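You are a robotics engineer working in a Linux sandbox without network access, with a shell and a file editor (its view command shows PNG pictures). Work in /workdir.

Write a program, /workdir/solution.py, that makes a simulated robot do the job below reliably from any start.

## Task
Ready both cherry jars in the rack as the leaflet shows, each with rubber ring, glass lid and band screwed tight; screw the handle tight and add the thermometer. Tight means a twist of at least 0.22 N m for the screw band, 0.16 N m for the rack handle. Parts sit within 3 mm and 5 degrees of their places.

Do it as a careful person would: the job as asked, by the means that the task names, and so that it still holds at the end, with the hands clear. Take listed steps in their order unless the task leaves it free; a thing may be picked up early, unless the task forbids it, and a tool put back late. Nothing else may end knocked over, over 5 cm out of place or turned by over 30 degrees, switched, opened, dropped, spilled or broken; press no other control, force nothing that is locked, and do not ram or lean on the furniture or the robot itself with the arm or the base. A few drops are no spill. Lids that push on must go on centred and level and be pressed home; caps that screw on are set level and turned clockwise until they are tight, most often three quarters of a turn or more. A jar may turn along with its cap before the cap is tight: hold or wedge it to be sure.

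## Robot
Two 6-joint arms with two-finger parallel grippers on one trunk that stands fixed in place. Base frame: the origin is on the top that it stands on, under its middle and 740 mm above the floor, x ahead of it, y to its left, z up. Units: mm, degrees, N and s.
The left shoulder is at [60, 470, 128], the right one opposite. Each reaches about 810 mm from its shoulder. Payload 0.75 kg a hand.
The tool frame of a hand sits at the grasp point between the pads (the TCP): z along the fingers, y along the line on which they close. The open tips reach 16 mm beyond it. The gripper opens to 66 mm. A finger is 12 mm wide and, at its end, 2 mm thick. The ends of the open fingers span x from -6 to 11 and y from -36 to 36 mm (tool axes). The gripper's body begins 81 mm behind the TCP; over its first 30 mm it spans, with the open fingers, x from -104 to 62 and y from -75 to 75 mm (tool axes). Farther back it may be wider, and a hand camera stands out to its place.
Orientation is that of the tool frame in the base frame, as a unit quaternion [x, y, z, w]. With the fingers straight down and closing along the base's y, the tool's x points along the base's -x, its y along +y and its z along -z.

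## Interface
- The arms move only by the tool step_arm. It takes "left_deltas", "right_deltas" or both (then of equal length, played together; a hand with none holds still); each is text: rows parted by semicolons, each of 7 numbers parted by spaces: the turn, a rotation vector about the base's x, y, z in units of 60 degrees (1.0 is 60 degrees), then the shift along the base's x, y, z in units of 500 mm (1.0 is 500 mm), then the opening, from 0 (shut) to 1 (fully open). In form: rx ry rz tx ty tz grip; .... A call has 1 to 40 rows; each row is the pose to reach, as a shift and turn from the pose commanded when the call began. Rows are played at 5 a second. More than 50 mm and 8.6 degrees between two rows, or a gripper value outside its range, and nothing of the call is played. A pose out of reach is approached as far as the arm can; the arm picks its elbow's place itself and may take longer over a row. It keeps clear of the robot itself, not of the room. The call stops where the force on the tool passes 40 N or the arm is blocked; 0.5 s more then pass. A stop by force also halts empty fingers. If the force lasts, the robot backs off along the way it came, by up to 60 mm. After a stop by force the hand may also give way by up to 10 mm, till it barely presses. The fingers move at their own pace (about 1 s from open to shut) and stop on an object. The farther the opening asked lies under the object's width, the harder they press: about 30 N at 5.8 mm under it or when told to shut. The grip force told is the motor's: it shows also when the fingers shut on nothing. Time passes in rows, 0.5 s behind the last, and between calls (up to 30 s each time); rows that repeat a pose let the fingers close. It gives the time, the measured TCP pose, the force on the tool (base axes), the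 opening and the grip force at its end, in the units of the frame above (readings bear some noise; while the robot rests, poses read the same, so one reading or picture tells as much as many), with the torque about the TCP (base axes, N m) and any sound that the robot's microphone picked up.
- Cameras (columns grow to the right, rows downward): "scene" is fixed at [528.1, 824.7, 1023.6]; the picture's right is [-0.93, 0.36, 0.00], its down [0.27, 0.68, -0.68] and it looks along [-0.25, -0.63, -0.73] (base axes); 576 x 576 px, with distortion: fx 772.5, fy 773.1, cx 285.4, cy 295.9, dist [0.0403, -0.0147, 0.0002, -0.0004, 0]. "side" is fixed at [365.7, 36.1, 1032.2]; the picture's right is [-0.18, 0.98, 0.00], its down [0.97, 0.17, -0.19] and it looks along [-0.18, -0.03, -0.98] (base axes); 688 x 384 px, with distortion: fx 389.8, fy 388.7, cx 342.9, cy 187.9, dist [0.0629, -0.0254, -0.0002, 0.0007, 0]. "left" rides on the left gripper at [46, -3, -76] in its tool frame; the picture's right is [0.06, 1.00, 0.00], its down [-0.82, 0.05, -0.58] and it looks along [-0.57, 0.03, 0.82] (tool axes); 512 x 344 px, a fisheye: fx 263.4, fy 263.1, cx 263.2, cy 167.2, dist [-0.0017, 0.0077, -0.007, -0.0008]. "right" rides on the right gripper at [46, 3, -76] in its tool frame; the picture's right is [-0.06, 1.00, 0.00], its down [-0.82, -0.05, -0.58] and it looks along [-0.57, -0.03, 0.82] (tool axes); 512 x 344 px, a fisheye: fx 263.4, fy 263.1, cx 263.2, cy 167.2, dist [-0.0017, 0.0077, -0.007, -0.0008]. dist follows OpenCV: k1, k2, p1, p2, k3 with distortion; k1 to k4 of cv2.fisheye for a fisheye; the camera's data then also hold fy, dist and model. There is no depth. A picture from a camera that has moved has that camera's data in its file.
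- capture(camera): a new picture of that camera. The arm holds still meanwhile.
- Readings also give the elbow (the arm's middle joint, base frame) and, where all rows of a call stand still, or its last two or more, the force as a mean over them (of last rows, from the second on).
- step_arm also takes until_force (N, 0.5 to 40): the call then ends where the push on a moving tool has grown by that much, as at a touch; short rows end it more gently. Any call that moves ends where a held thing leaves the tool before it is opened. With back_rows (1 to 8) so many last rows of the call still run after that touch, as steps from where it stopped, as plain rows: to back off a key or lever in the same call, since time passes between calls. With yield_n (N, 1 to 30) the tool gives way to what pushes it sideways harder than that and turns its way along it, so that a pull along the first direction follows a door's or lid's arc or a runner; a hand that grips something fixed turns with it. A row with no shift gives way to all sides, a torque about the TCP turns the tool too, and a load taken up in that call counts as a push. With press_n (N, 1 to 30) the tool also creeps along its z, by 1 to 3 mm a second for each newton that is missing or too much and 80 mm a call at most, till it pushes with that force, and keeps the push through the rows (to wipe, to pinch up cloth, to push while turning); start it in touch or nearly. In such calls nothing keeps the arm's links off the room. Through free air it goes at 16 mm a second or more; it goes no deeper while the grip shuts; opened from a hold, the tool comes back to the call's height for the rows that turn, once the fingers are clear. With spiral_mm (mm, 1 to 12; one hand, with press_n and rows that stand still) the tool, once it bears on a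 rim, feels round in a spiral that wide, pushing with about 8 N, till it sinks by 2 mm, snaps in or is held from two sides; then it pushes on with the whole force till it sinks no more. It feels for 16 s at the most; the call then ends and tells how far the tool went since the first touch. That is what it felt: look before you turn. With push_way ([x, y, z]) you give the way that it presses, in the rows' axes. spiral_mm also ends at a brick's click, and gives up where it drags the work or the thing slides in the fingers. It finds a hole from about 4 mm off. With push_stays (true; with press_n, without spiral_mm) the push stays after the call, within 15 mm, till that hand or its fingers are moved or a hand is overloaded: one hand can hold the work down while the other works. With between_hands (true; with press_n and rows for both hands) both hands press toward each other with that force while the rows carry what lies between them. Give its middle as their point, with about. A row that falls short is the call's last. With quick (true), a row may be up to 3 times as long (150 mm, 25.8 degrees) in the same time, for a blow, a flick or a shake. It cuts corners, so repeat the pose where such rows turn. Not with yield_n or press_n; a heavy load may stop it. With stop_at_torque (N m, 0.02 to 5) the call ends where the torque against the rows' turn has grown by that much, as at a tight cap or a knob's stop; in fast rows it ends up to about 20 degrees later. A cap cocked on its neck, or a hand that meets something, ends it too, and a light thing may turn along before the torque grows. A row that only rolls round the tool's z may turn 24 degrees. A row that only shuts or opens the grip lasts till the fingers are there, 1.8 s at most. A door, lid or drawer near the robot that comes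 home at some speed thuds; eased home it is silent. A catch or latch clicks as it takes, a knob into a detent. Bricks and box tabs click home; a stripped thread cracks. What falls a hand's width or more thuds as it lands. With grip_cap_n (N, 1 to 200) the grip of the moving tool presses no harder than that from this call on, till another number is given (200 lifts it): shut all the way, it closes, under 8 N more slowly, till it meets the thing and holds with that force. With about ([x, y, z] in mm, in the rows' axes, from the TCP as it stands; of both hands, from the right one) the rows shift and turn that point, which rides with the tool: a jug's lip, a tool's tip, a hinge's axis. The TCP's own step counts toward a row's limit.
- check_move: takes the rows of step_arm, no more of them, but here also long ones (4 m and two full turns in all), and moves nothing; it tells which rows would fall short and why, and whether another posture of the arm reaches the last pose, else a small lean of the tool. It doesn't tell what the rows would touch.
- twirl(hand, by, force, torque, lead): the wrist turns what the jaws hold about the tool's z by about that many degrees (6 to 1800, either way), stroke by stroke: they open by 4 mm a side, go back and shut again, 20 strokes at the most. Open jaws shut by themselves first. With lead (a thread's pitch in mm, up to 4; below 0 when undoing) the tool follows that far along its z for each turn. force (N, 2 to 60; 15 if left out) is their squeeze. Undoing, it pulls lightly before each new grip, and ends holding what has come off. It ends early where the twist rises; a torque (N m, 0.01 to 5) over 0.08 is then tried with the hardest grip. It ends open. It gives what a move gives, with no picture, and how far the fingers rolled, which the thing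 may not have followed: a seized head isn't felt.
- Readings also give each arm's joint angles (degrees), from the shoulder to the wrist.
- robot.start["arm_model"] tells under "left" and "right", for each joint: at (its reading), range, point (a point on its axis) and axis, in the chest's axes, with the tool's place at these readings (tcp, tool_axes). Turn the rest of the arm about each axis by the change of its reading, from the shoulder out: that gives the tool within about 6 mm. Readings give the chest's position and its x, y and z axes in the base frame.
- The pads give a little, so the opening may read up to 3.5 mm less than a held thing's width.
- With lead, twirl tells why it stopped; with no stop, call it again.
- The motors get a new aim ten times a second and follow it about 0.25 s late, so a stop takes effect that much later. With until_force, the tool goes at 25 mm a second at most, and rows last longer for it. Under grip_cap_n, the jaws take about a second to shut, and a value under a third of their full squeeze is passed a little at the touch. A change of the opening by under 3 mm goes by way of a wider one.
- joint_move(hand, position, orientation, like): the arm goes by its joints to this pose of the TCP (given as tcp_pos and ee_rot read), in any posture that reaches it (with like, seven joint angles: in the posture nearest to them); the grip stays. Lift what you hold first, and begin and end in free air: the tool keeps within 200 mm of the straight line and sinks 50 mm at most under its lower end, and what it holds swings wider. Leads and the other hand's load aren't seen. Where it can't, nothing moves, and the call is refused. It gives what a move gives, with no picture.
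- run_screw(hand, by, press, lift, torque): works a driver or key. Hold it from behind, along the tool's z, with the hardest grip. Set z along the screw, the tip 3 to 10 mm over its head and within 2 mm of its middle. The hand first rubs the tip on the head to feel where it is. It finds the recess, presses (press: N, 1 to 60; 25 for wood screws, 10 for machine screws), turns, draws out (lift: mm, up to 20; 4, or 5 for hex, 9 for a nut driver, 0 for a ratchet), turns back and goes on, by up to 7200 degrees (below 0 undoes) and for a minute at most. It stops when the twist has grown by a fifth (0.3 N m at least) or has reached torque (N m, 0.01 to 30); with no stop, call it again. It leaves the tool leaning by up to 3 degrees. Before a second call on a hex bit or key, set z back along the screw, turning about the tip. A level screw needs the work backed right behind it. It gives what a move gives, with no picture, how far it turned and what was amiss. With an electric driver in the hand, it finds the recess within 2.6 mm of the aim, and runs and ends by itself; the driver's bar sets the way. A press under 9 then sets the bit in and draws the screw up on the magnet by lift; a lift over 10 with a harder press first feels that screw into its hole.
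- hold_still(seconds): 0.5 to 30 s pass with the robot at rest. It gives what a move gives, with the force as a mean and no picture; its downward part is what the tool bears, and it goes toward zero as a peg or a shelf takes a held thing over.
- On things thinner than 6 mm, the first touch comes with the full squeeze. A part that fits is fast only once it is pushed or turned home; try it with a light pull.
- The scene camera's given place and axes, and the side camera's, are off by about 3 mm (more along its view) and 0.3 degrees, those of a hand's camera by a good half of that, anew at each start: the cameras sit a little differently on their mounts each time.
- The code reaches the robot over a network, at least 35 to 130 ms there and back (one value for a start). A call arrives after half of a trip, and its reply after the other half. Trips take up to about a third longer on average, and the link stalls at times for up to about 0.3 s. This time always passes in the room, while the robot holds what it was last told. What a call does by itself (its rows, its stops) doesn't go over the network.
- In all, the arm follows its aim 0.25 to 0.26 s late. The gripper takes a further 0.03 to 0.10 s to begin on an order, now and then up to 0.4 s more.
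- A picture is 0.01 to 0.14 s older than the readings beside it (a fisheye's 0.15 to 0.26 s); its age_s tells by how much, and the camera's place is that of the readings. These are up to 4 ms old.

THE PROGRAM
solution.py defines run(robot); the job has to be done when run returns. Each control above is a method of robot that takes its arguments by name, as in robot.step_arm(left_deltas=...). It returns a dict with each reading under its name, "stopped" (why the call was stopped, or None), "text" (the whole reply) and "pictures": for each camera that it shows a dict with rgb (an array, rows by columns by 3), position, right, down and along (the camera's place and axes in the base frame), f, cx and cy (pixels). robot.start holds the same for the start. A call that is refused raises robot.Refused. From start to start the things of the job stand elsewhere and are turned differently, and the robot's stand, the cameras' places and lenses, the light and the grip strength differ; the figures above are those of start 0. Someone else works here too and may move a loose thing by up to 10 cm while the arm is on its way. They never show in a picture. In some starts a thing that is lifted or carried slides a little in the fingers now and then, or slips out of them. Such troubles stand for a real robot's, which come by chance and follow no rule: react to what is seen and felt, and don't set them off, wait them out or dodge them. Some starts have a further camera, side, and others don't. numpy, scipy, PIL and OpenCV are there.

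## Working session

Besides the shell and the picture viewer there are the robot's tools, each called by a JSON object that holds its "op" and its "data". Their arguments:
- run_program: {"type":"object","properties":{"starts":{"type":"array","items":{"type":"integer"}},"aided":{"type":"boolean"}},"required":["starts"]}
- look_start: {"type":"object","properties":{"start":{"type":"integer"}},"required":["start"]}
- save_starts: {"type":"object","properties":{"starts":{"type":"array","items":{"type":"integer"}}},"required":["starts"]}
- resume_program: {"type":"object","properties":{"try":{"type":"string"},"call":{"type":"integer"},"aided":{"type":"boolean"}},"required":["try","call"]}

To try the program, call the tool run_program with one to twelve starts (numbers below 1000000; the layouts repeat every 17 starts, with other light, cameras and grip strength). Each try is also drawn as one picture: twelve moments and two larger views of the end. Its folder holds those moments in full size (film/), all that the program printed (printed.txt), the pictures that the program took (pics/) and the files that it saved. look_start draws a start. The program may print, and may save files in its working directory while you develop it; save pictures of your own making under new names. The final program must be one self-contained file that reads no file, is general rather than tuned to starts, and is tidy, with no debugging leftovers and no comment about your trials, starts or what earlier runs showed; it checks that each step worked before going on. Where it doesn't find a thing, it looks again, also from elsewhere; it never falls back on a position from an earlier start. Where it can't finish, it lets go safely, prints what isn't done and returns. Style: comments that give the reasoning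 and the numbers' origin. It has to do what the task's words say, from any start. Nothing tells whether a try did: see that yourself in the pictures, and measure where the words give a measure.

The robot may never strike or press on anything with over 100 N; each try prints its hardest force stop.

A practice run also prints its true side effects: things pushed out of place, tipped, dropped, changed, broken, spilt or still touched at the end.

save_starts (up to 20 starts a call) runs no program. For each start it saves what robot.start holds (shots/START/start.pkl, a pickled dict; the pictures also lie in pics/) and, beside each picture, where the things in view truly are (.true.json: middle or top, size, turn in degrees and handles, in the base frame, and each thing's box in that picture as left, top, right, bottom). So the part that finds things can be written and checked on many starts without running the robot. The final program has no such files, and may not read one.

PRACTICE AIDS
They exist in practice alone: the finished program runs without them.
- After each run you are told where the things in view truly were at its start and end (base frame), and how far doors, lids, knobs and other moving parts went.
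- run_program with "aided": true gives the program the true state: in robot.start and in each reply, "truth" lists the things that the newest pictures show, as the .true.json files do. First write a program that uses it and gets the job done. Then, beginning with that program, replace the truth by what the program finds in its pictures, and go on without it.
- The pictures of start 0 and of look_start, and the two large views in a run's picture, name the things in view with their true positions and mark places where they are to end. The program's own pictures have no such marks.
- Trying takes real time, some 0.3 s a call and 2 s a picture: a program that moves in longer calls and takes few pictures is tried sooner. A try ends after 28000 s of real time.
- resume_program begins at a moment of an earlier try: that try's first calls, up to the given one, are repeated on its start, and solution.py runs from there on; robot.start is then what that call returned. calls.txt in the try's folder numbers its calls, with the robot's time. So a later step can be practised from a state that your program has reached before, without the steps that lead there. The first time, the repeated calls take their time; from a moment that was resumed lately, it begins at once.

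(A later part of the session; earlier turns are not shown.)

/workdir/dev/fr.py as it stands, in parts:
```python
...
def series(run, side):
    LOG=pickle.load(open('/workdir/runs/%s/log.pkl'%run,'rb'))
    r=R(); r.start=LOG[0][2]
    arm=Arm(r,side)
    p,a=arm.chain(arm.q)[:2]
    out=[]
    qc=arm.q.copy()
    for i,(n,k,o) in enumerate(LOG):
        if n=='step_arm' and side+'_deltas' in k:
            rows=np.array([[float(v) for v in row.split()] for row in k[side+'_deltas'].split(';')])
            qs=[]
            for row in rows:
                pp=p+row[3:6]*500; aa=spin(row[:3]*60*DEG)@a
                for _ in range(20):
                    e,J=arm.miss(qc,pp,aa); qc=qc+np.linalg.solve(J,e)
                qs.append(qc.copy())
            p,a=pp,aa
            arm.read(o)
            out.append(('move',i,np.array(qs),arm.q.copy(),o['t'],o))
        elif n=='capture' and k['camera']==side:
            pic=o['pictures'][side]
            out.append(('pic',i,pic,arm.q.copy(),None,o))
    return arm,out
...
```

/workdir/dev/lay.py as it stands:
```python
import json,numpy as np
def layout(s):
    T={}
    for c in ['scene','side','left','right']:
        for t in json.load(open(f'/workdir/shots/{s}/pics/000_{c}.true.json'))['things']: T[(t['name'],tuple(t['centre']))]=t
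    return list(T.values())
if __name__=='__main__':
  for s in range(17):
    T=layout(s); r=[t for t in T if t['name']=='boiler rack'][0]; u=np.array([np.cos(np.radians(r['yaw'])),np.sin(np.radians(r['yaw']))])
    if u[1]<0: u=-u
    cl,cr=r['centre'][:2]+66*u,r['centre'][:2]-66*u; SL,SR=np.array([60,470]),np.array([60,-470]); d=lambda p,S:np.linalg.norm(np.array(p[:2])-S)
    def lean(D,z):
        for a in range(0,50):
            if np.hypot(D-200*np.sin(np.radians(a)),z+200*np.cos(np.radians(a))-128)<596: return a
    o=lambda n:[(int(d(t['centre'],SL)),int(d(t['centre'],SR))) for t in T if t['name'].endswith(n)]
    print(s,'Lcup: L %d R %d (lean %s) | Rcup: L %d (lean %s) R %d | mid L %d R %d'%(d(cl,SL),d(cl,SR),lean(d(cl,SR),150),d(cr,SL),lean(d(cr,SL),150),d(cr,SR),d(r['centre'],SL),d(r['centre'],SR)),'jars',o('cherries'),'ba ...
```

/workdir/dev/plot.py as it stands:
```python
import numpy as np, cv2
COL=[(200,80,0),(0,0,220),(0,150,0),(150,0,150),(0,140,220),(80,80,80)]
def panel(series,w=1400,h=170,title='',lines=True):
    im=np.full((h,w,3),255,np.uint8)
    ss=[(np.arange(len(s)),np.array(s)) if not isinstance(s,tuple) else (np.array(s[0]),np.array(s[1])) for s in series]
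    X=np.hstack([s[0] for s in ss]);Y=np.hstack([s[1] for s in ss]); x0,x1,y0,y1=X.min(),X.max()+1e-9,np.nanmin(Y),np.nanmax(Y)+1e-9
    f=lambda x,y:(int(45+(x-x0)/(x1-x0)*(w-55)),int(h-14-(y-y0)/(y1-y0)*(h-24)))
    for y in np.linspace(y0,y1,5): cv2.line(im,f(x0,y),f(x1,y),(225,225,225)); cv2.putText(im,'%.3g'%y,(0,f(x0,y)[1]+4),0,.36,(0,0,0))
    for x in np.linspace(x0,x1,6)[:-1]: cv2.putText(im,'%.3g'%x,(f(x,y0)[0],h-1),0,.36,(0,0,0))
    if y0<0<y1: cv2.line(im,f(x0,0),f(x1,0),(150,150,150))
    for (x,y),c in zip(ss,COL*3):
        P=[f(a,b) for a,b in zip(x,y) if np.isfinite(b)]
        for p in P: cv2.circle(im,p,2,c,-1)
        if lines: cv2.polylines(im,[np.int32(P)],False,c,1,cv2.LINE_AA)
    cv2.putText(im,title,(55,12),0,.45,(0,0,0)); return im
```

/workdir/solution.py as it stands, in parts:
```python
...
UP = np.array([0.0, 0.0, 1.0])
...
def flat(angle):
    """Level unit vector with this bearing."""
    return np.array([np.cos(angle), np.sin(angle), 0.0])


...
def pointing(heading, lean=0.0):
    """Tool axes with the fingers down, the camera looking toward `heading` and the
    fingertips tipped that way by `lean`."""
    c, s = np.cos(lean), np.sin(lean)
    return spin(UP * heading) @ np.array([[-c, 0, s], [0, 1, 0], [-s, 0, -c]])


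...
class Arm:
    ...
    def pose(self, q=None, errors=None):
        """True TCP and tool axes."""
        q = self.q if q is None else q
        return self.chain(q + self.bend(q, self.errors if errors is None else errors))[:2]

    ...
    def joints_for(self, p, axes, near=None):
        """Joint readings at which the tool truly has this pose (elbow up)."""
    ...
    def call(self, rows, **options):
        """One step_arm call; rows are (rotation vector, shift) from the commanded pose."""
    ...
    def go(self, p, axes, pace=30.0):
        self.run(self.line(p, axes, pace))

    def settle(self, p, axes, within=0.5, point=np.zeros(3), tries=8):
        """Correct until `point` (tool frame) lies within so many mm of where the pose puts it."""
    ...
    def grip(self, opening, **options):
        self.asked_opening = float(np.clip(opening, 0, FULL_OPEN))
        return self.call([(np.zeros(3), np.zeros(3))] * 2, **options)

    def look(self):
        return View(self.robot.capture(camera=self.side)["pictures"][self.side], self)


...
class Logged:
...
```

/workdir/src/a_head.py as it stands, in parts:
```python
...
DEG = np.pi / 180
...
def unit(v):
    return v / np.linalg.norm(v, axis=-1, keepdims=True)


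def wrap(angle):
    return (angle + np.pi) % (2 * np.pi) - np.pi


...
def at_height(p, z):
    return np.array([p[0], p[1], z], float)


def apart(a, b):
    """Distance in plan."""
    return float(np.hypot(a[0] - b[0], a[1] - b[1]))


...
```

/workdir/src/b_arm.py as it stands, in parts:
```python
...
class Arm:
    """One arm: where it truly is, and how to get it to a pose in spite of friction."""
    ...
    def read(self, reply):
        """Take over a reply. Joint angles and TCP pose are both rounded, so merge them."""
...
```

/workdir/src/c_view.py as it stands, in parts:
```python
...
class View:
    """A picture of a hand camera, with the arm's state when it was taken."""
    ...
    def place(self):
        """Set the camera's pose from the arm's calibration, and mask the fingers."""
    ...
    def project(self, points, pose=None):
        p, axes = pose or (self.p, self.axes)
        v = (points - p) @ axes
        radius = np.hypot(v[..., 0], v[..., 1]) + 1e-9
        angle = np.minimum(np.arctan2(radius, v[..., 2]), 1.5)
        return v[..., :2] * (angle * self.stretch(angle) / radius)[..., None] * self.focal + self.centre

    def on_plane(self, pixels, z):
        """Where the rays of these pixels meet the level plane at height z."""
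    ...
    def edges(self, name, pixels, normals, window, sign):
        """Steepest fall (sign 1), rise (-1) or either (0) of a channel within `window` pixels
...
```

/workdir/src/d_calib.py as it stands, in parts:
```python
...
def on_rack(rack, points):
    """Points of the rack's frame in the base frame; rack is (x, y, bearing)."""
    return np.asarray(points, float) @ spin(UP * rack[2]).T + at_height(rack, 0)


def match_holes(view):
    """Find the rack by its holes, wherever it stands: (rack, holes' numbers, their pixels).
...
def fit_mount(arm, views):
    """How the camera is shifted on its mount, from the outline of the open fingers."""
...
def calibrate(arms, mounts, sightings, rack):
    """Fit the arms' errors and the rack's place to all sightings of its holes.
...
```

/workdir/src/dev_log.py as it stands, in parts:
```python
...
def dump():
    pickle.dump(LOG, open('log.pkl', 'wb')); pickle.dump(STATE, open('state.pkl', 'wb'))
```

{"op": "run_program", "data": {"starts": [2]}}

```text
start 2: the program ran to its end; ended at 535 s after 433 calls; force stops 0; side effects: none; picture: runs/006_start2/film.png
truly, at the start (base frame, mm): boiler rack middle [186.0, -18.0, 22.0], turned 91.0 degrees; open jar of cherries middle [92.0, -213.0, 53.0], turned 92.0 degrees; rubber ring middle [280.0, -291.0, 18.0], turned 71.0 degrees; glass lid middle [324.0, 61.0, 6.0], turned 115.0 degrees; open jar of cherries middle [181.0, -301.0, 53.0], turned 117.0 degrees; rubber ring middle [306.0, -215.0, 18.0], turned 71.0 degrees; glass lid middle [343.0, 183.0, 6.0], turned 65.0 degrees; bottling thermometer middle [61.0, 310.0, 82.0], turned 72.0 degrees; screw band middle [158.0, 179.0, 14.0], turned 86.0 degrees; screw band middle [242.0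, 204.0, 14.0], turned 119.0 degrees; rack handle middle [37.0, 234.0, 88.0], turned 72.0 degrees; ring board middle [293.0, -253.0, 8.0], turned 71.0 degrees; handle holder middle [49.0, 272.0, 20.0], turned 72.0 degrees
truly, at the end (base frame, mm): boiler rack middle [186.0, -18.0, 22.0], turned 91.0 degrees; open jar of cherries middle [92.0, -213.0, 53.0], turned 92.0 degrees; rubber ring middle [280.0, -291.0, 18.0], turned 71.0 degrees; glass lid middle [324.0, 61.0, 6.0], turned 115.0 degrees; open jar of cherries middle [181.0, -301.0, 53.0], turned 117.0 degrees; rubber ring middle [306.0, -215.0, 18.0], turned 71.0 degrees; glass lid middle [343.0, 183.0, 6.0], turned 65.0 degrees; bottling thermometer middle [61.0, 310.0, 82.0], turned 72.0 degrees; screw band middle [158.0, 179.0, 14.0], turned 86.0 degrees; screw band middle [242.0, 204.0, 14.0], turned 119.0 degrees; rack handle middle [37.0, 234.0, 88.0], turned 72.0 degrees; handle holder middle [49.0, 272.0, 20.0], turned 72.0 degrees; ring board middle [293.0, -253.0, 8.0], turned 71.0 degrees
```

```bash
cd /workdir && cat > dev/fr2.py <<'EOF'
import sys; sys.path.insert(0,'/workdir/dev')
from fr import *
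from plot import panel
run=sys.argv[1]
LOG=pickle.load(open('runs/%s/log.pkl'%run,'rb')); ST=pickle.load(open('runs/%s/state.pkl'%run,'rb'))
for m in ST['marks']:
    for n,k,o in LOG[m-1:m+8]: print(n,o['t'],o['left_tcp_pos'],o['left_joint angles'],o['left_contact_force'])
arm,out=series(run,'left')
ims=[]
for m in ST['marks']:
    seg=[x for x in out if m+6<=x[1]<m+6+208]
    C=np.array([x[2][-1] for x in seg])/DEG; Q=np.array([x[3] for x in seg])/DEG
    ims.append(np.vstack([panel([C[:,j]-C[0,j],Q[:,j]-Q[0,j]],w=900,h=220,title='j%d'%j) for j in range(6)]))
cv2.imwrite('v/p.png',np.hstack(ims))
EOF
python3 dev/fr2.py 006_start2
```

```text
step_arm 8.1 [188.8, -0.0, 146.4] [74.6, 27.1, 0.0, 67.0, 0.3, 86.3, -1.0] [0.8, -3.5, 2.6]
hold_still 9.1 [188.8, 0.0, 145.2] [74.6, 27.1, 0.0, 67.2, 0.3, 86.1, -1.0] [1.4, -4.4, 2.5]
hold_still 10.2 [188.7, 0.2, 144.9] [74.6, 27.1, 0.0, 67.3, 0.3, 86.1, -1.1] [1.8, -3.6, 4.2]
hold_still 11.3 [188.6, 0.1, 144.7] [74.6, 27.1, 0.0, 67.3, 0.3, 86.1, -1.1] [0.5, -2.7, 2.3]
hold_still 12.5 [188.5, 0.2, 144.5] [74.6, 27.1, 0.0, 67.3, 0.3, 86.1, -1.1] [-0.3, -2.6, 3.0]
hold_still 13.6 [188.5, 0.2, 144.2] [74.6, 27.2, 0.0, 67.4, 0.3, 86.1, -1.1] [1.1, -1.9, 1.8]
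hold_still 19.1 [188.6, 0.9, 143.4] [74.6, 27.2, 0.0, 67.5, 0.3, 86.0, -1.1] [0.7, -0.4, 0.9]
step_arm 20.4 [187.8, 0.8, 143.2] [74.7, 27.2, 0.0, 67.5, 0.3, 86.0, -1.1] [0.8, -0.6, 0.5]
step_arm 21.6 [187.4, 0.3, 142.9] [74.7, 27.2, 0.0, 67.6, 0.3, 86.0, -1.1] [0.5, -1.6, 2.1]
step_arm 273.3 [228.9, 263.6, 198.3] [50.9, -16.8, 0.0, 113.4, -0.3, 83.9, 31.4] [-0.1, -0.2, 3.6]
hold_still 274.4 [228.9, 263.7, 197.3] [50.9, -16.8, 0.0, 113.6, -0.3, 83.7, 31.4] [-0.7, -0.7, 4.3]
hold_still 275.5 [228.8, 263.8, 197.0] [50.9, -16.8, 0.0, 113.6, -0.3, 83.7, 31.4] [-0.1, -0.1, 3.7]
hold_still 276.6 [228.6, 263.7, 197.0] [50.9, -16.7, 0.0, 113.6, -0.3, 83.7, 31.4] [0.3, -0.1, 3.3]
hold_still 277.7 [228.5, 263.8, 196.8] [50.9, -16.7, 0.0, 113.7, -0.3, 83.7, 31.4] [-0.2, -0.7, 3.1]
hold_still 278.8 [228.5, 263.8, 196.5] [50.9, -16.7, 0.0, 113.7, -0.3, 83.7, 31.4] [-0.8, -0.1, 2.3]
hold_still 284.4 [228.5, 264.1, 195.4] [50.8, -16.7, 0.0, 113.8, -0.2, 83.6, 31.4] [-0.3, -0.1, 1.5]
step_arm 285.6 [228.6, 264.1, 195.3] [50.9, -16.6, 0.0, 113.8, -0.2, 83.6, 31.4] [-1.2, 3.0, -1.8]
step_arm 286.7 [229.0, 263.9, 194.0] [50.9, -16.3, 0.0, 113.8, -0.2, 83.6, 31.2] [-1.8, 3.2, -1.8]
```

View /workdir/v/p.png

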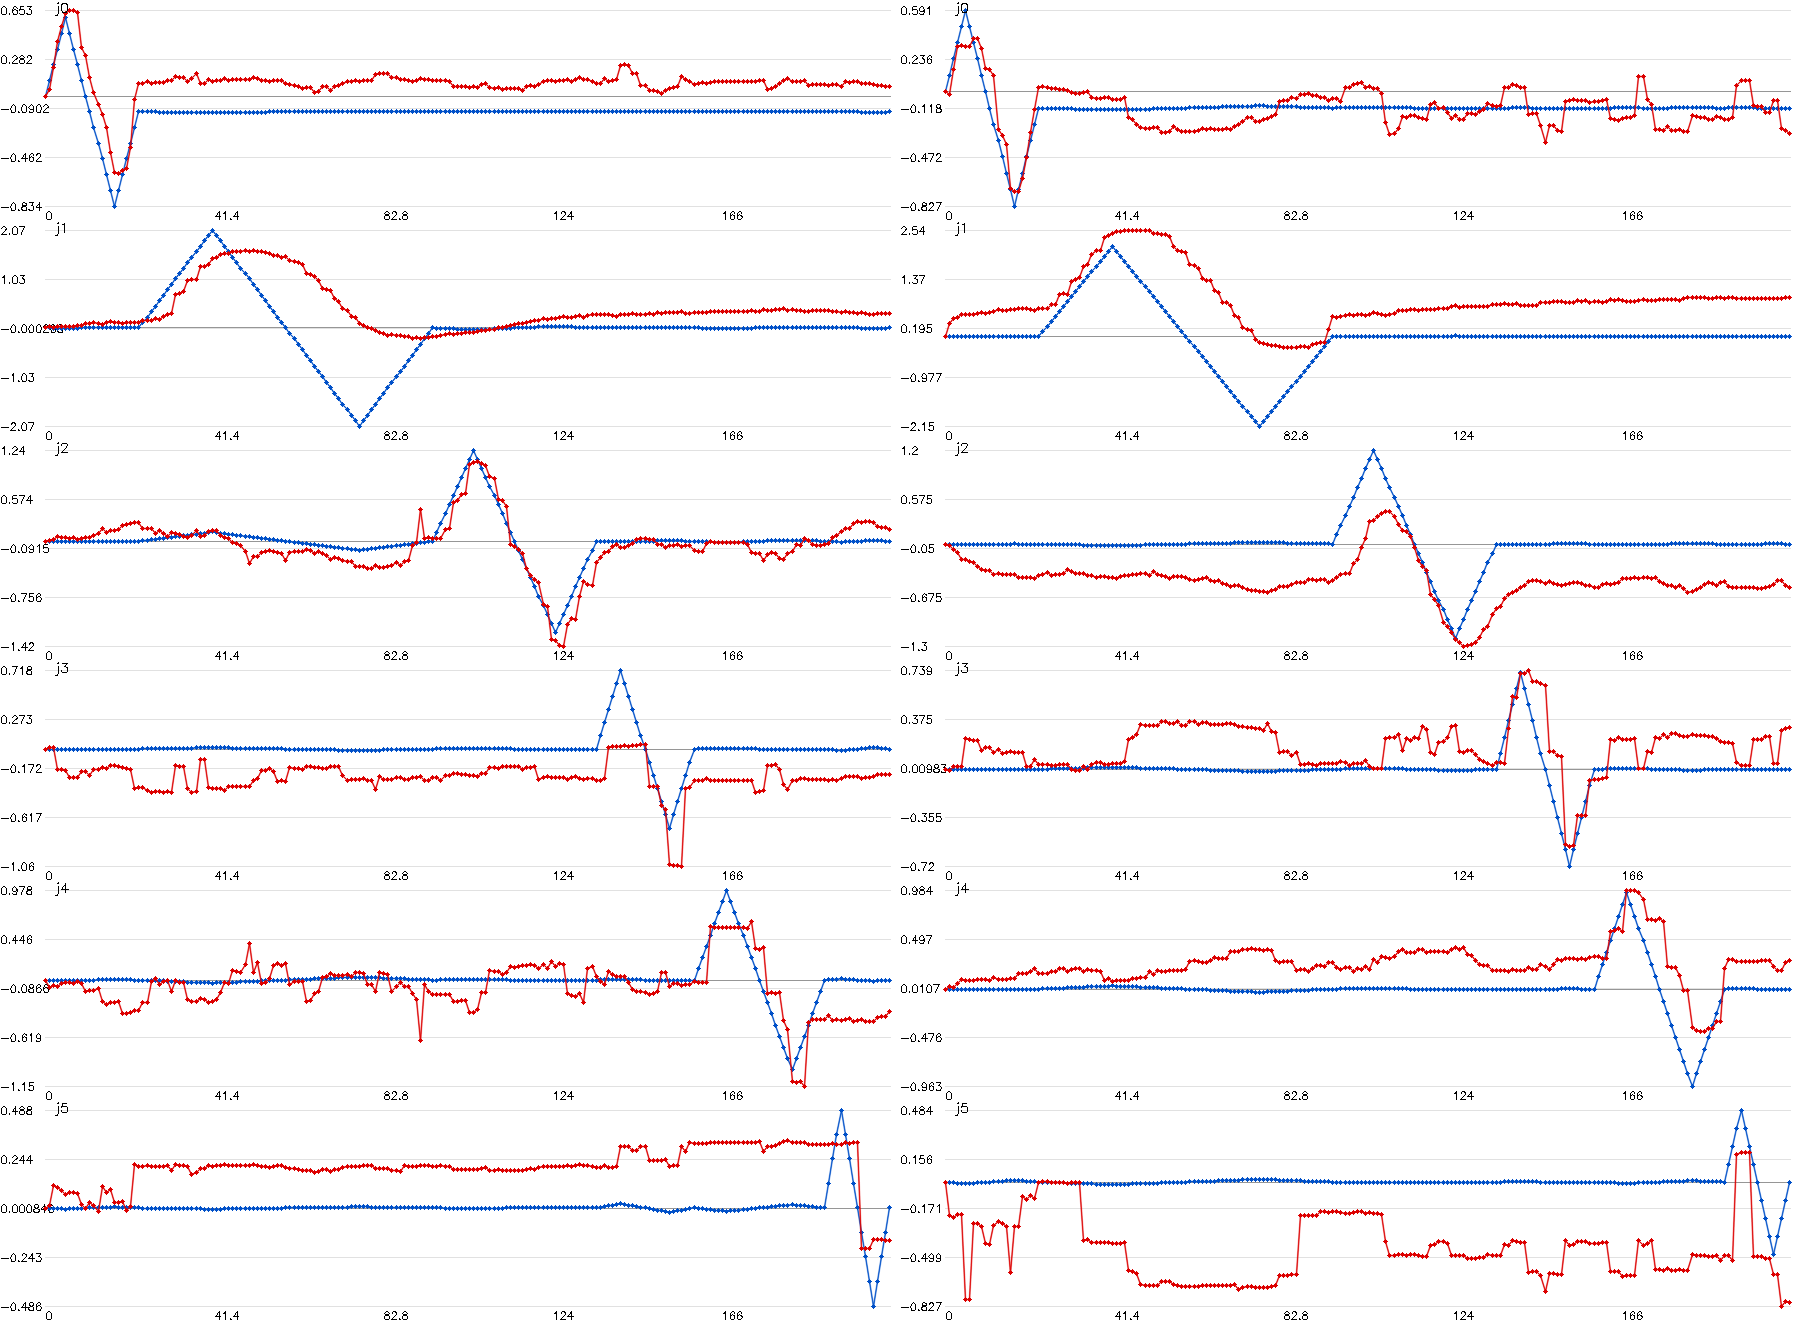

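```bash
cd /workdir && rm -f dev/obs_004* dev/fit_004* && cat > dev/lib.py <<'EOF'
import sys, pickle, glob, os, numpy as np
sys.path.insert(0,'/workdir/dev')
for f in sorted(glob.glob('/workdir/src/[a-w]_*.py')):
    if 'dev_' not in f: exec(compile(open(f).read(),f,'exec'))
np.set_printoptions(precision=2, suppress=True, linewidth=220)
def dbg(*a): pass
class R: pass
def load(run):
    LOG=pickle.load(open('/workdir/runs/%s/log.pkl'%run,'rb'))
    r=R(); r.start=LOG[0][2]
    arms={s:Arm(r,s) for s in('left','right')}
    return LOG,arms
def views_of(LOG,arms,want=None):
    out={}; truth=LOG[0][2].get('truth')
    for i,(n,k,o) in enumerate(LOG):
        if 'left_tcp_pos' in o:
            for a in arms.values(): a.read(o)
        truth=o.get('truth') or truth
        if n=='capture' and k['camera'] in arms and (want is None or want(i)):
            v=View(o['pictures'][k['camera']],arms[k['camera']]); v.raw=o['pictures'][k['camera']]['rgb']; v.truth=truth; v.i=i; out[i]=v
    return out
def big(v,box,scale,curves=(),pts=()):
    x0,y0,x1,y1=[int(b) for b in box]
    M=np.array([[scale,0,-(x0)*scale],[0,scale,-(y0)*scale]],float)
    im=cv2.warpAffine(np.ascontiguousarray(v.raw[...,::-1]),M,(int((x1-x0)*scale),int((y1-y0)*scale)),flags=cv2.INTER_CUBIC)
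    C=[(0,255,0),(255,255,0),(0,255,255),(255,0,255),(255,128,0),(0,128,255),(255,255,255)]
    for c,col in zip(curves,C*5):
        for p in (v.project(c)-[x0,y0])*scale: cv2.circle(im,(int(round(p[0])),int(round(p[1]))),1,col,-1)
    for p in pts: cv2.circle(im,tuple(int(round(t)) for t in (p-[x0,y0])*scale),2,(0,0,255),-1)
    cv2.putText(im,str(v.i),(2,12),0,.45,(0,255,255))
    return im
def around(v,p,half,size=480,curves=(),pts=()):
    c=v.project(np.array(p,float)); return cv2.resize(big(v,(c[0]-half,c[1]-half,c[0]+half,c[1]+half),size/2/half,curves,pts),(size,size))
def circ(c,r,z=None,n=60):
    t=np.linspace(0,2*np.pi,n,endpoint=False); c=np.array([c[0],c[1],c[2] if z is None else z],float)
    return c+r*np.stack([np.cos(t),np.sin(t),0*t],1)
def sheet(ims,ncols,name):
    while len(ims)%ncols: ims.append(np.zeros_like(ims[0]))
    cv2.imwrite('/workdir/v/'+name,np.vstack([np.hstack(ims[i:i+ncols]) for i in range(0,len(ims),ncols)]))
FLIP=np.array([7, 11, 12, 13, 8, 9, 10, 0, 4, 5, 6, 1, 2, 3])
EOF
cat > dev/c4.py <<'EOF'
from lib import *
for s in (2,9,3):
    LOG,arms=load('004_start%d'%s); V=views_of(LOG,arms)
    t=[t for t in LOG[0][2]['truth'] if t['name']=='boiler rack'][0]; rack=np.array([*t['centre'][:2],t['yaw']*DEG])
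    mounts={a:fit_mount(a,[v for v in V.values() if v.arm is a and v.opening>65.5][:12]) for a in arms.values()}
    S=[]
    for i,v in V.items():
        v.place()
        if v.p[2]>340 or apart(v.tcp,rack)>160: continue
        m=match_holes(v)
        if m and len(m[1])>=10:
            r,n,px=m
            if abs(wrap(r[2]-rack[2]))>np.pi/2: n=FLIP[n]
            S.append((v,n,px))
    rk,res=calibrate(list(arms.values()),mounts,S,rack)
    print(s,rack[:2],rack[2]/DEG,rk[:2],rk[2]/DEG,np.array(res))
    for a in arms.values(): print(a.errors[:9]/DEG,a.errors[9:12],a.errors[12:]/DEG)
    pickle.dump(({k:a.errors for k,a in arms.items()},rk),open('dev/cal%d.pkl'%s,'wb'))
EOF
python3 dev/c4.py
```

```text
2 [186. -18.] 91.0 [190.92 -16.59] 90.89293615202551 [0.47 0.32 0.46 0.34 0.18 0.22 0.36 0.3  0.26 0.3  0.53 0.3  0.14 0.52 0.19 0.22 0.46 0.3  0.32 0.22 0.44 0.31 0.64 0.4  0.47 0.82 0.78 0.4  0.43 0.37 0.25 0.38 0.34 0.29 0.21 0.43 0.18 0.32 0.27 0.16 0.2  0.29 0.21
 0.3  0.22 0.2  0.13 0.55 0.24 0.14 0.58 0.29 0.13 0.19 0.18 0.33 0.4  0.31 0.37 0.32 0.34 0.38 0.51 0.26 0.28 0.33]
[-0.63 -0.22  0.6   1.28 -0.63  0.76  0.01 -0.17 -0.29] [ 1.75 -0.86 -1.48] [-0.01  0.15  0.22]
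[-1.13  0.06 -0.39  2.81 -0.72 -2.91  0.01  0.1  -0.41] [-0.24 -1.19 -1.31] [-0.02 -0.01 -0.02]
9 [171. -10.] -82.0 [168.35  -7.75] -81.37948397922194 [0.51 0.74 0.24 0.38 0.31 0.32 0.2  0.82 0.32 0.35 0.52 0.31 0.21 0.26 0.38 0.18 0.38 0.25 0.34 0.38 0.44 0.32 0.73 0.29 0.43 0.19 0.19 0.59 0.27 0.41 0.79 0.37 0.57 0.33 0.26 0.46 0.4  0.31 0.37 0.32 0.33 0.25 0.17
 0.33 0.43 0.34 0.4  0.44 0.28 0.25 0.39 0.56 0.22 0.21 0.23 0.27 0.2  0.27 0.38 0.32 3.75 3.61 0.53 7.01 0.47]
[ 0.94  1.21 -0.77 -4.46  1.71 -1.3  -0.08  0.06  0.29] [-4.57  0.2   2.33] [-0.1   0.14  0.26]
[ 2.88  1.19 -1.03 -5.33 -0.84  0.   -0.06 -0.04  0.52] [ 0.72 -1.5   2.51] [-0.12  0.16  0.19]
3 [184. -26.] 88.0 [184.34 -28.08] 87.34723940274739 [0.49 0.2  0.47 0.22 0.28 0.4  0.18 0.4  0.21 0.38 0.3  0.31 0.19 0.33 0.25 0.69 0.26 0.23 0.3  0.27 0.35 0.44 0.19 0.35 0.68 0.6  0.33 0.28 0.23 0.14 0.14 0.35 0.31 0.34 0.17 0.21 0.21 0.46 0.35 0.22 6.47 0.26 0.25
 0.4  0.39 0.42 0.47 0.4  0.32 0.49 0.25 0.32 0.19 0.23]
[ 0.19  0.02  0.02  1.07 -1.67 -1.48 -0.03  0.02 -0.11] [-3.93  0.52  4.61] [-0.03  0.02  0.1 ]
[ 0.69  0.94  0.03 -3.22  0.61  1.63 -0.05 -0.13  0.18] [ 1.05 -0.92 -0.17] [-0.03  0.08  0.03]
```

```bash
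cd /workdir && cat > dev/gj.py <<'EOF'
from lib import *
from scipy.optimize import least_squares
ims=[]
for s in (2,9):
    LOG,arms=load('005_start%d'%s); E,rk=pickle.load(open('dev/cal%d.pkl'%s,'rb'))
    for k in arms: arms[k].errors=E[k]
    V=views_of(LOG,arms,lambda i:i>46)
    for t in LOG[0][2]['truth']:
        if 'jar of' not in t['name']: continue
        c=np.array(t['centre']); vs=[v for v in V.values() if apart(v.tcp,c)<45 and v.tcp[2]<200]
        obs=[]
        for v in vs:
            g=v.rgb[...,1]/ (v.rgb[...,0]+20)
            gs=cv2.GaussianBlur(v.rgb[...,1],(0,0),.6)
            m=np.uint8(gs<85)
            m=cv2.morphologyEx(m,cv2.MORPH_OPEN,np.ones((3,3),np.uint8))
            n,lab,st,mid=cv2.connectedComponentsWithStats(m)
            p=v.project(at_height(c,97)); k=min([j for j in range(1,n) if st[j,4]>200],key=lambda j:np.linalg.norm(mid[j]-p))
            cn=max(cv2.findContours(np.uint8(lab==k),cv2.RETR_EXTERNAL,cv2.CHAIN_APPROX_NONE)[0],key=len)[:,0].astype(float)
            nrm=np.roll(cn,3,0)-np.roll(cn,-3,0); nrm=unit(np.stack([nrm[:,1],-nrm[:,0]],1)); nrm*=np.sign(((cn-mid[k])*nrm).sum(1))[:,None]
            off,sl=v.edges('bright',cn,nrm,2,-1); px=(cn+off[:,None]*nrm)[sl>15]
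            obs.append((v,px))
        def res(x):
            out=[]
            for v,px in obs:
                a=np.linalg.norm(v.on_plane(px,x[2])[:,:2]-x[:2],axis=1)-x[3]
                b=np.linalg.norm(v.on_plane(px,x[4])[:,:2]-x[:2],axis=1)-x[5]
                out.append(np.maximum(a,b))
            return np.hstack(out)
        r=least_squares(res,[c[0],c[1],106,15,90,15],loss='soft_l1',f_scale=.2)
        print(s,c,r.x,np.median(abs(r.fun)),len(vs))
        x=r.x
        for v in (vs[2],vs[4]): ims.append(around(v,[x[0],x[1],90],70,400,[circ(x,x[3]),circ(x,x[5],x[4]),circ(x,17),circ(x,24,x[2]-10),circ(x,29,0)]))
sheet(ims,4,'c1.png')
EOF
python3 dev/gj.py
```

```text
2 [  92. -213.   53.] [  96.38 -211.9   110.12   15.44   97.1    14.27] 0.4412464765252757 5
2 [ 181. -301.   53.] [ 184.69 -299.33  106.09   14.66   93.94   14.64] 0.19987004959456733 5
9 [239. 180.  53.] [236.23 182.26 104.21  15.19  87.94  15.67] 0.48426433953917325 5
9 [134. 223.  53.] [128.92 227.39 107.89  14.72  91.57  14.91] 0.4841353083452544 5
```

View /workdir/v/c1.png

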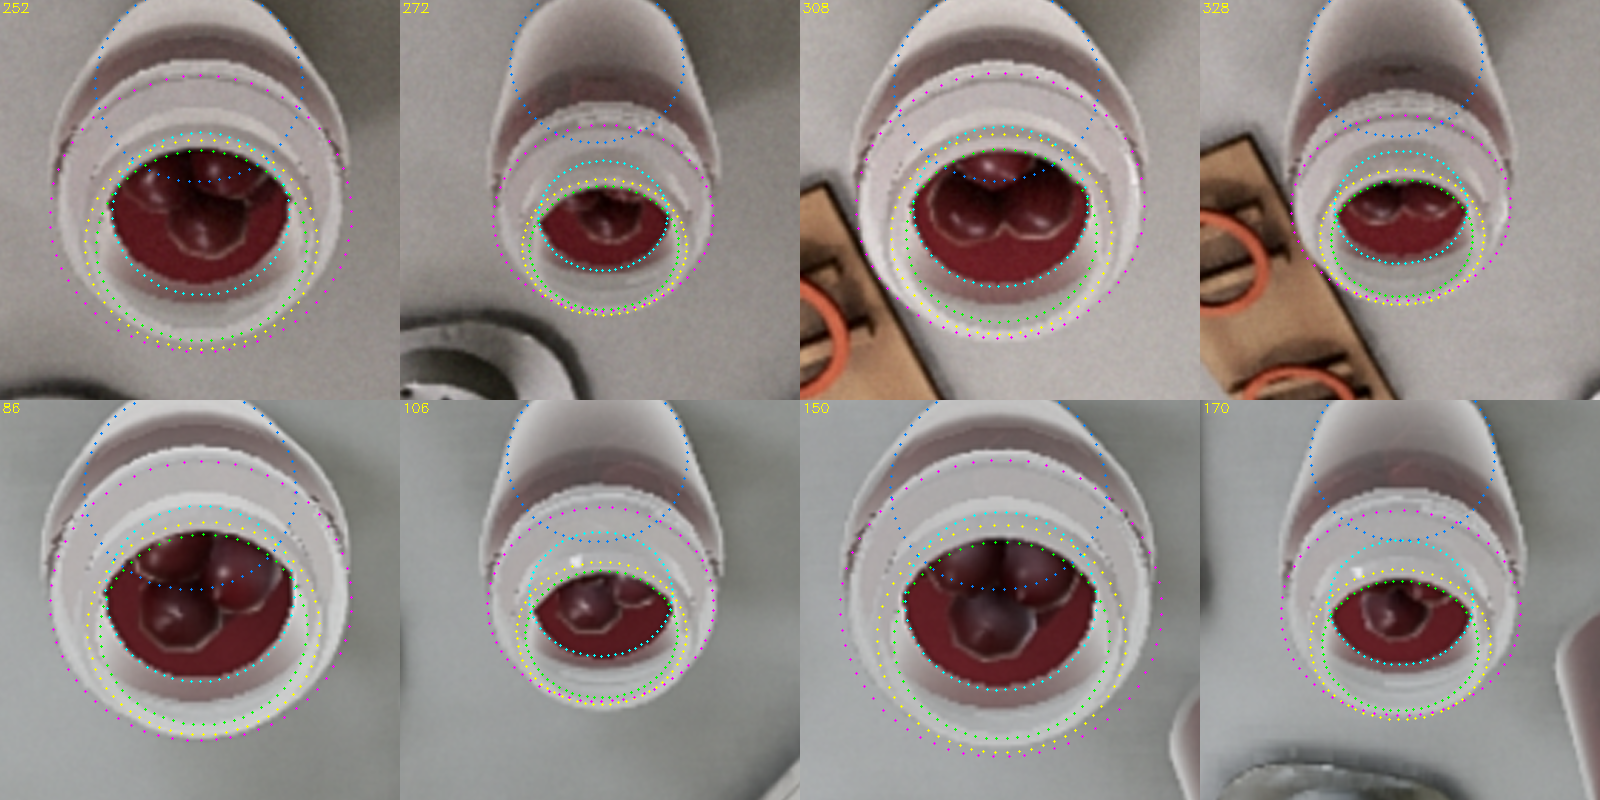

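```bash
cd /workdir && sed -e 's/rk,res=calibrate/rk,res=calibrate2/' -e 's/^from lib import \*/from lib import *\nexec(open("src\/d_calib.py").read().replace("def calibrate","def calibrate2").replace("50, 50, 0.3","0.02, 0.02, 0.003"))/' -e 's/,np.array(res))/,np.median(res))/' dev/c4.py > dev/c5.py && python3 dev/c5.py && cat > src/x3.py <<'EOF'

def travel(arm, p, axes, top):
    p0, a0 = arm.pose()
    if p0[2] < top - 5: arm.go(at_height(p0, top), a0)
    q0, q1 = arm.q, arm.joints_for(at_height(p, max(top, p[2])), axes)
    n = int(max(abs(q1 - q0) / (np.array([4, 4, 5, 7, 7, 7]) * DEG))) + 1
    arm.run(np.linspace(q0, q1, n + 1)[1:])
    if p[2] < top: arm.go(p, axes)
def shot(arm, note=''):
    arm.call([(np.zeros(3), np.zeros(3))] * 3); arm.look(); dbg('shot', note, arm.pose()[0], arm.opening)
def see(arm, target, heading, lean, dist, tilt=25*DEG):
    axes = pointing(heading, lean)
    cam = target - dist * (np.sin(tilt + lean) * flat(heading) - np.cos(tilt + lean) * UP)
    return cam - axes @ arm.mount, axes
def run(robot):
    robot = Logged(robot)
    try:
        L, R = arms = [Arm(robot, 'left'), Arm(robot, 'right')]
        E, rack = pickle.load(open('/workdir/dev/cal2.pkl', 'rb'))
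        for a in arms: a.errors = E[a.side]
        for arm in arms: travel(arm, np.array([270, 380 * arm.sign, 260.]), pointing(-arm.sign * 30 * DEG), 250)
        # rack close-ups
        stud = on_rack(rack, [0, 0, 20]); tube = on_rack(rack, [0, -42, 35]); cup = on_rack(rack, [66, 0, 20])
        for t, h, lean, d in [(stud, -75, 0, 150), (stud, -75, 10, 135), (stud, -115, 30, 140), (stud, -100, 40, 150), (tube, -75, 0, 125), (tube, -100, 35, 135), (cup, -75, 0, 135), (cup, -85, 35, 150)]:
            p, axes = see(L, t, h * DEG, lean * DEG, d); travel(L, p, axes, 130); shot(L, 'rack')
        travel(L, np.array([270, 380, 260.]), pointing(-30 * DEG), 250)
        jar = np.array([92, -213, 97.])
        for h, lean, d in [(90, 30, 130), (90, 50, 130), (90, 62, 135), (90, 0, 125)]:
            p, axes = see(R, jar, h * DEG, lean * DEG, d); travel(R, p, axes, 190); shot(R, 'jar')
        travel(R, np.array([270, -380, 260.]), pointing(30 * DEG), 250)
        for name, c, z, h in [('lid', (343, 183), 19, -45), ('band', (242, 204), 24, -85), ('therm', (61, 310), 160, -18), ('handle', (37, 234), 168, -18)]:
            c = np.array([*c, z], float); axes = pointing(h * DEG)
            p = c - axes @ [4, 0, 0]
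            travel(L, p + 45 * UP, axes, 240); L.settle(p + 45 * UP, axes, 2, tries=2); shot(L, name)
            L.go(p, axes, 8); L.settle(p, axes, 1.5, tries=3); shot(L, name)
            L.grip(0, grip_cap_n=20); L.grip(0); shot(L, name + ' gripped')
            here, ax0 = L.pose(); L.go(here + 60 * UP, ax0, 8); shot(L, name + ' lifted')
            show = np.array([250, 30, 300.]); long = z > 100
            travel(L, show, pointing(-70 * DEG, (35 if long else 45) * DEG), 300); shot(L, 'show')
            pt = L.pose()[0] + L.pose()[1] @ [4, 0, 150 if long else 8]
            for lean, d in [(70, 140), (45 if long else 55, 140)]:
                p2, a2 = see(R, pt, 80 * DEG, lean * DEG, d); travel(R, p2, a2, p2[2]); shot(R, 'underside')
            travel(R, np.array([270, -380, 260.]), pointing(30 * DEG), 250)
            dbg([(t['name'], t['centre'], t['tilt']) for t in robot.truth if apart(t['centre'], pt) < 120 and t['centre'][2] > 150])
            if name == 'therm':
                # lay it aside: the holder's hole needs more precision than this test has
                travel(L, np.array([200, 330, 165.]), pointing(-45 * DEG), 300); L.grip(66); continue
            if name == 'handle': break
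            travel(L, here + 30 * UP, ax0, 240); L.go(here + UP, ax0, 6); L.grip(66); L.go(here + 40 * UP, ax0); shot(L, 'back')
    except Exception:
        traceback.print_exc()
    finally:
        dump()
EOF
cat src/{a_head,b_arm,c_view,d_calib,dev_log,x3}.py > solution.py; python3 dev/fake.py 2 | tail -50
```

```text
2 [186. -18.] 91.0 [186.01 -17.99] 90.8455642981295 0.3217054766611789
[-0.09 -0.19  0.34  1.33 -0.64  1.2   0.01 -0.1  -0.37] [ 1.92 -0.77 -1.5 ] [-0.06  0.07  0.14]
[-0.64 -0.25 -0.02  2.85 -0.78 -2.48  0.03  0.13 -0.97] [ 0.24 -1.45 -2.25] [-0.07  0.1   0.13]
9 [171. -10.] -82.0 [171.    -9.99] -81.45678017077987 0.38106341729699617
[ 0.75  1.82 -0.96 -4.52  1.71 -1.54 -0.14 -0.03  0.83] [-4.88  0.16  3.32] [-0.06  0.18  0.3 ]
[ 2.53  0.89 -0.8  -5.36 -0.93 -0.21 -0.03 -0.01  0.17] [ 0.82 -1.41  1.61] [-0.13  0.13  0.14]
3 [184. -26.] 88.0 [184.   -26.01] 87.53259395311107 0.33707699593474105
[ 0.15 -0.34  0.43  1.1  -1.61 -1.33  0.01 -0.02 -0.48] [-3.59  0.49  3.82] [-0.09 -0.01  0.08]
[ 0.8   1.33 -0.26 -3.21  0.75  1.57 -0.08 -0.18  0.62] [ 1.04 -0.82  0.65] [-0.05  0.06 -0.02]
6 shot rack [184.36  -0.95  79.75] 66.0
11 shot rack [183.97   0.52  63.62] 66.0
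16 shot rack [203.9   13.73  57.56] 66.0
21 shot rack [197.7   32.09  54.91] 66.0
26 shot rack [229.07 -10.54  72.09] 66.0
31 shot rack [236.87  16.73  66.75] 66.0
36 shot rack [185.01  58.92  66.15] 66.0
41 shot rack [183.64  96.17  59.25] 66.0
47 shot jar [  94.8  -241.12  128.82] 66.0
52 shot jar [  94.82 -250.31  117.29] 66.0
57 shot jar [  94.85 -258.71  109.35] 66.0
62 shot jar [  94.8  -219.33  134.09] 66.0
68 shot lid [345.84 180.19  64.  ] 66.0
71 shot lid [345.84 180.18  19.  ] 66.0
75 shot lid gripped [345.84 180.18  19.  ] 0.0
78 shot lid lifted [345.84 180.19  79.  ] 0.0
82 shot show [250.  30. 300.] 0.0
86 shot underside [244.7  -24.31 296.95] 66.0
90 shot underside [245.25 -21.19 310.21] 66.0
91 []
98 shot back [345.84 180.19  59.  ] 66.0
103 shot band [242.3  199.98  69.  ] 66.0
106 shot band [242.3  199.98  24.  ] 66.0
110 shot band gripped [242.3  199.98  24.  ] 0.0
113 shot band lifted [242.3  199.98  84.  ] 0.0
117 shot show [250.  30. 300.] 0.0
121 shot underside [244.7  -24.31 296.95] 66.0
125 shot underside [245.25 -21.19 310.21] 66.0
126 []
133 shot back [242.3  199.98  64.  ] 66.0
138 shot therm [ 64.96 308.77 205.  ] 66.0
141 shot therm [ 64.96 308.77 160.  ] 66.0
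145 shot therm gripped [ 64.96 308.77 160.  ] 0.0
148 shot therm lifted [ 64.96 308.77 220.  ] 0.0
152 shot show [250.  30. 300.] 0.0
156 shot underside [272.04 -99.42 180.27] 66.0
160 shot underside [273.28 -92.37 201.71] 66.0
162 []
170 shot handle [ 40.96 232.79 213.1 ] 66.0
173 shot handle [ 40.95 232.75 168.  ] 66.0
177 shot handle gripped [ 40.95 232.75 168.  ] 0.0
180 shot handle lifted [ 40.95 232.74 227.98] 0.0
184 shot show [250.  30. 300.] 0.0
188 shot underside [272.04 -99.42 180.27] 66.0
192 shot underside [273.28 -92.37 201.71] 66.0
194 []
152 863
```

```bash
cd /workdir && python3 - <<'EOF'
s=open('src/x3.py').read()
s=s.replace("p, axes = see(L, t, h * DEG, lean * DEG, d); travel","p, axes = see(L, t, h * DEG, lean * DEG, d + 18); travel")
s=s.replace("""        travel(L, np.array([270, 380, 260.]), pointing(-30 * DEG), 250)
        jar = np.array([92, -213, 97.])
        for h, lean, d in [(90, 30, 130), (90, 50, 130), (90, 62, 135), (90, 0, 125)]:
            p, axes = see(R, jar, h * DEG, lean * DEG, d); travel(R, p, axes, 190); shot(R, 'jar')
        travel(R, np.array([270, -380, 260.]), pointing(30 * DEG), 250)
""","""        jar = np.array([181, -301, 97.])
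        travel(R, np.array([380, -520, 300.]), pointing(0 * DEG), 250)
        for h, lean, d in [(-81, 55, 135), (-81, 62, 135)]:
            p, axes = see(L, jar, h * DEG, lean * DEG, d); travel(L, p, axes, 170); shot(L, 'jar')
        travel(L, np.array([270, 380, 260.]), pointing(-30 * DEG), 170)
        travel(R, np.array([270, -380, 260.]), pointing(30 * DEG), 250)
""")
s=s.replace("[(70, 140), (45 if long else 55, 140)]","[(70, 160), (45 if long else 55, 160)]")
a=s.index("            if name == 'therm':"); b=s.index("            travel(L, here + 30")
s=s[:a]+s[b:]
s=s.replace("travel(L, here + 30 * UP, ax0, 240); L.go(here + UP, ax0, 6)","travel(L, here + 45 * UP, ax0, 240); L.settle(here + 45 * UP, ax0, 0.8); L.go(here + UP, ax0, 4)")
open('src/x3.py','w').write(s)
EOF
cat src/{a_head,b_arm,c_view,d_calib,dev_log,x3}.py > solution.py; python3 dev/fake.py 2 | sed -n '8,12p;$p'
```

```text
41 shot rack [182.28 111.7   68.25] 66.0
47 shot jar [ 177.02 -257.23  114.83] 66.0
52 shot jar [ 176.56 -255.43  109.35] 66.0
59 shot lid [345.73 180.07  64.  ] 66.0
62 shot lid [345.74 180.08  19.  ] 66.0
154 882
```

{"op": "run_program", "data": {"starts": [2], "aided": true}}

```text
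start 2: the program ran to its end; ended at 304 s after 221 calls; force stops 0; side effects: none; picture: runs/007_start2/film.png
truly, at the start (base frame, mm): boiler rack middle [186.0, -18.0, 22.0], turned 91.0 degrees; open jar of cherries middle [92.0, -213.0, 53.0], turned 92.0 degrees; rubber ring middle [280.0, -291.0, 18.0], turned 71.0 degrees; glass lid middle [324.0, 61.0, 6.0], turned 115.0 degrees; open jar of cherries middle [181.0, -301.0, 53.0], turned 117.0 degrees; rubber ring middle [306.0, -215.0, 18.0], turned 71.0 degrees; glass lid middle [343.0, 183.0, 6.0], turned 65.0 degrees; bottling thermometer middle [61.0, 310.0, 82.0], turned 72.0 degrees; screw band middle [158.0, 179.0, 14.0], turned 86.0 degrees; screw band middle [242.0, 204.0, 14.0], turned 119.0 degrees; rack handle middle [37.0, 234.0, 88.0], turned 72.0 degrees; ring board middle [293.0, -253.0, 8.0], turned 71.0 degrees; handle holder middle [49.0, 272.0, 20.0], turned 72.0 degrees
truly, at the end (base frame, mm): boiler rack middle [186.0, -18.0, 22.0], turned 91.0 degrees; open jar of cherries middle [92.0, -213.0, 53.0], turned 92.0 degrees; rubber ring middle [280.0, -291.0, 18.0], turned 71.0 degrees; glass lid middle [324.0, 61.0, 6.0], turned 115.0 degrees; open jar of cherries middle [181.0, -301.0, 53.0], turned 117.0 degrees; rubber ring middle [306.0, -215.0, 18.0], turned 71.0 degrees; glass lid middle [342.0, 184.0, 6.0], turned 65.0 degrees; bottling thermometer middle [61.0, 306.0, 82.0], turned 72.0 degrees; screw band middle [158.0, 179.0, 14.0], turned 86.0 degrees; screw band middle [242.0, 204.0, 14.0], turned 119.0 degrees; rack handle middle [79.0, 185.0, 35.0], turned 21.0 degrees; handle holder middle [49.0, 272.0, 20.0], turned 72.0 degrees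; ring board middle [293.0, -253.0, 8.0], turned 71.0 degrees; leaflet middle [-174.0, -33.0, 133.0], turned 88.0 degrees
```

```bash
cd /workdir && cat runs/007_start2/printed.txt; cut -c1-200 runs/007_start2/dev.txt; cat > dev/sh.py <<'EOF'
# sh.py run out ncols scale idx[:x0,y0,x1,y1] ...
import sys,pickle,cv2,numpy as np
LOG=pickle.load(open('/workdir/runs/%s/log.pkl'%sys.argv[1],'rb')); nc=int(sys.argv[3]); sc=float(sys.argv[4]); ims=[]
items=[]
for a in sys.argv[5:]:
    i,_,box=a.partition(':')
    if '-' in i:
        lo,hi=map(int,i.split('-')); items+=[(j,box) for j in range(lo,min(hi+1,len(LOG))) if LOG[j][0]=='capture']
    else: items.append((int(i),box))
for i,box in items:
    n,k,o=LOG[i]; im=o['pictures'][k['camera']]['rgb'][...,::-1]
    if box: x0,y0,x1,y1=map(int,box.split(',')); im=im[y0:y1,x0:x1]
    im=cv2.resize(np.ascontiguousarray(im),None,fx=sc,fy=sc,interpolation=cv2.INTER_CUBIC if sc>=1 else cv2.INTER_AREA); cv2.putText(im,'%d %s'%(i,k['camera'][0]),(2,14),0,.5,(0,255,255)); ims.append(im)
h=max(i.shape[0] for i in ims); w=max(i.shape[1] for i in ims); ims=[cv2.copyMakeBorder(i,0,h-i.shape[0],0,w-i.shape[1],0) for i in ims]
while len(ims)%nc: ims.append(np.zeros_like(ims[0]))
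cv2.imwrite('/workdir/v/'+sys.argv[2],np.vstack([np.hstack(ims[i:i+nc]) for i in range(0,len(ims),nc)]))
EOF
python3 dev/sh.py 007_start2 g1.png 3 1 0-56;  python3 dev/sh.py 007_start2 g2.png 4 0.85 57-400
```

```text
6 shot rack [183.49   8.23  96.66] 66.1
11 shot rack [181.99  12.28  80.9 ] 66.1
16 shot rack [207.35  28.06  67.56] 66.1
21 shot rack [198.46  48.53  60.78] 66.1
26 shot rack [228.18  -0.7   87.71] 66.1
31 shot rack [237.36  33.07  77.07] 66.1
36 shot rack [183.65  68.95  83.09] 66.1
41 shot rack [178.69 113.82  65.35] 66.1
47 shot jar [ 175.24 -257.45  109.35] 66.1
52 shot jar [ 172.04 -252.26  119.73] 66.1
60 shot lid [345.61 178.84  64.45] 66.1
65 shot lid [346.52 180.21  18.27] 66.1
69 shot lid gripped [346.18 180.75  18.72] 46.7
72 shot lid lifted [348.38 179.78  77.02] 46.7
76 shot show [247.54  30.82 301.14] 46.7
80 shot underside [238.18 -42.11 288.96] 66.1
84 shot underside [241.27 -39.46 312.37] 66.1
85 [('glass lid', [249.0, 28.0, 290.0], 45)]
93 shot back [350.27 180.65  58.68] 65.8
99 shot band [242.73 199.89  68.  ] 65.8
103 shot band [243.54 198.49  23.94] 65.8
107 shot band gripped [244.23 197.03  24.24] 53.4
110 shot band lifted [244.44 197.72  85.63] 53.4
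114 shot show [246.95  31.12 300.04] 53.4
118 shot underside [236.   -42.33 287.2 ] 66.1
122 shot underside [239.53 -38.95 313.03] 66.1
123 [('screw band', [247.0, 30.0, 289.0], 44)]
132 shot back [243.04 192.77  65.8 ] 66.1
137 shot therm [ 64.94 309.99 204.53] 66.1
143 shot therm [ 64.88 308.78 162.74] 66.1
147 shot therm gripped [ 64.07 308.76 164.17] 14.8
150 shot therm lifted [ 63.94 307.41 220.31] 14.8
154 shot show [252.62  30.32 292.79] 14.8
158 shot underside [ 267.   -116.49  161.12] 66.1
162 shot underside [ 267.95 -110.77  197.64] 66.1
164 [('bottling thermometer', [269.0, -12.0, 225.0], 34)]
175 shot back [ 63.73 308.36 207.42] 66.1
180 shot handle [ 39.6  231.98 212.47] 66.1
185 shot handle [ 41.94 232.55 167.37] 66.1
189 shot handle gripped [ 42.09 232.25 168.12] 30.4
192 shot handle lifted [ 41.73 231.97 230.18] 30.4
196 shot show [251.27  30.11 292.5 ] 30.4
200 shot underside [ 263.39 -118.6   160.89] 66.1
204 shot underside [ 264.27 -106.19  195.32] 66.1
206 [('rack handle', [266.0, -8.0, 223.0], 33)]
221 shot back [ 42.21 231.76 212.61] 65.8
```

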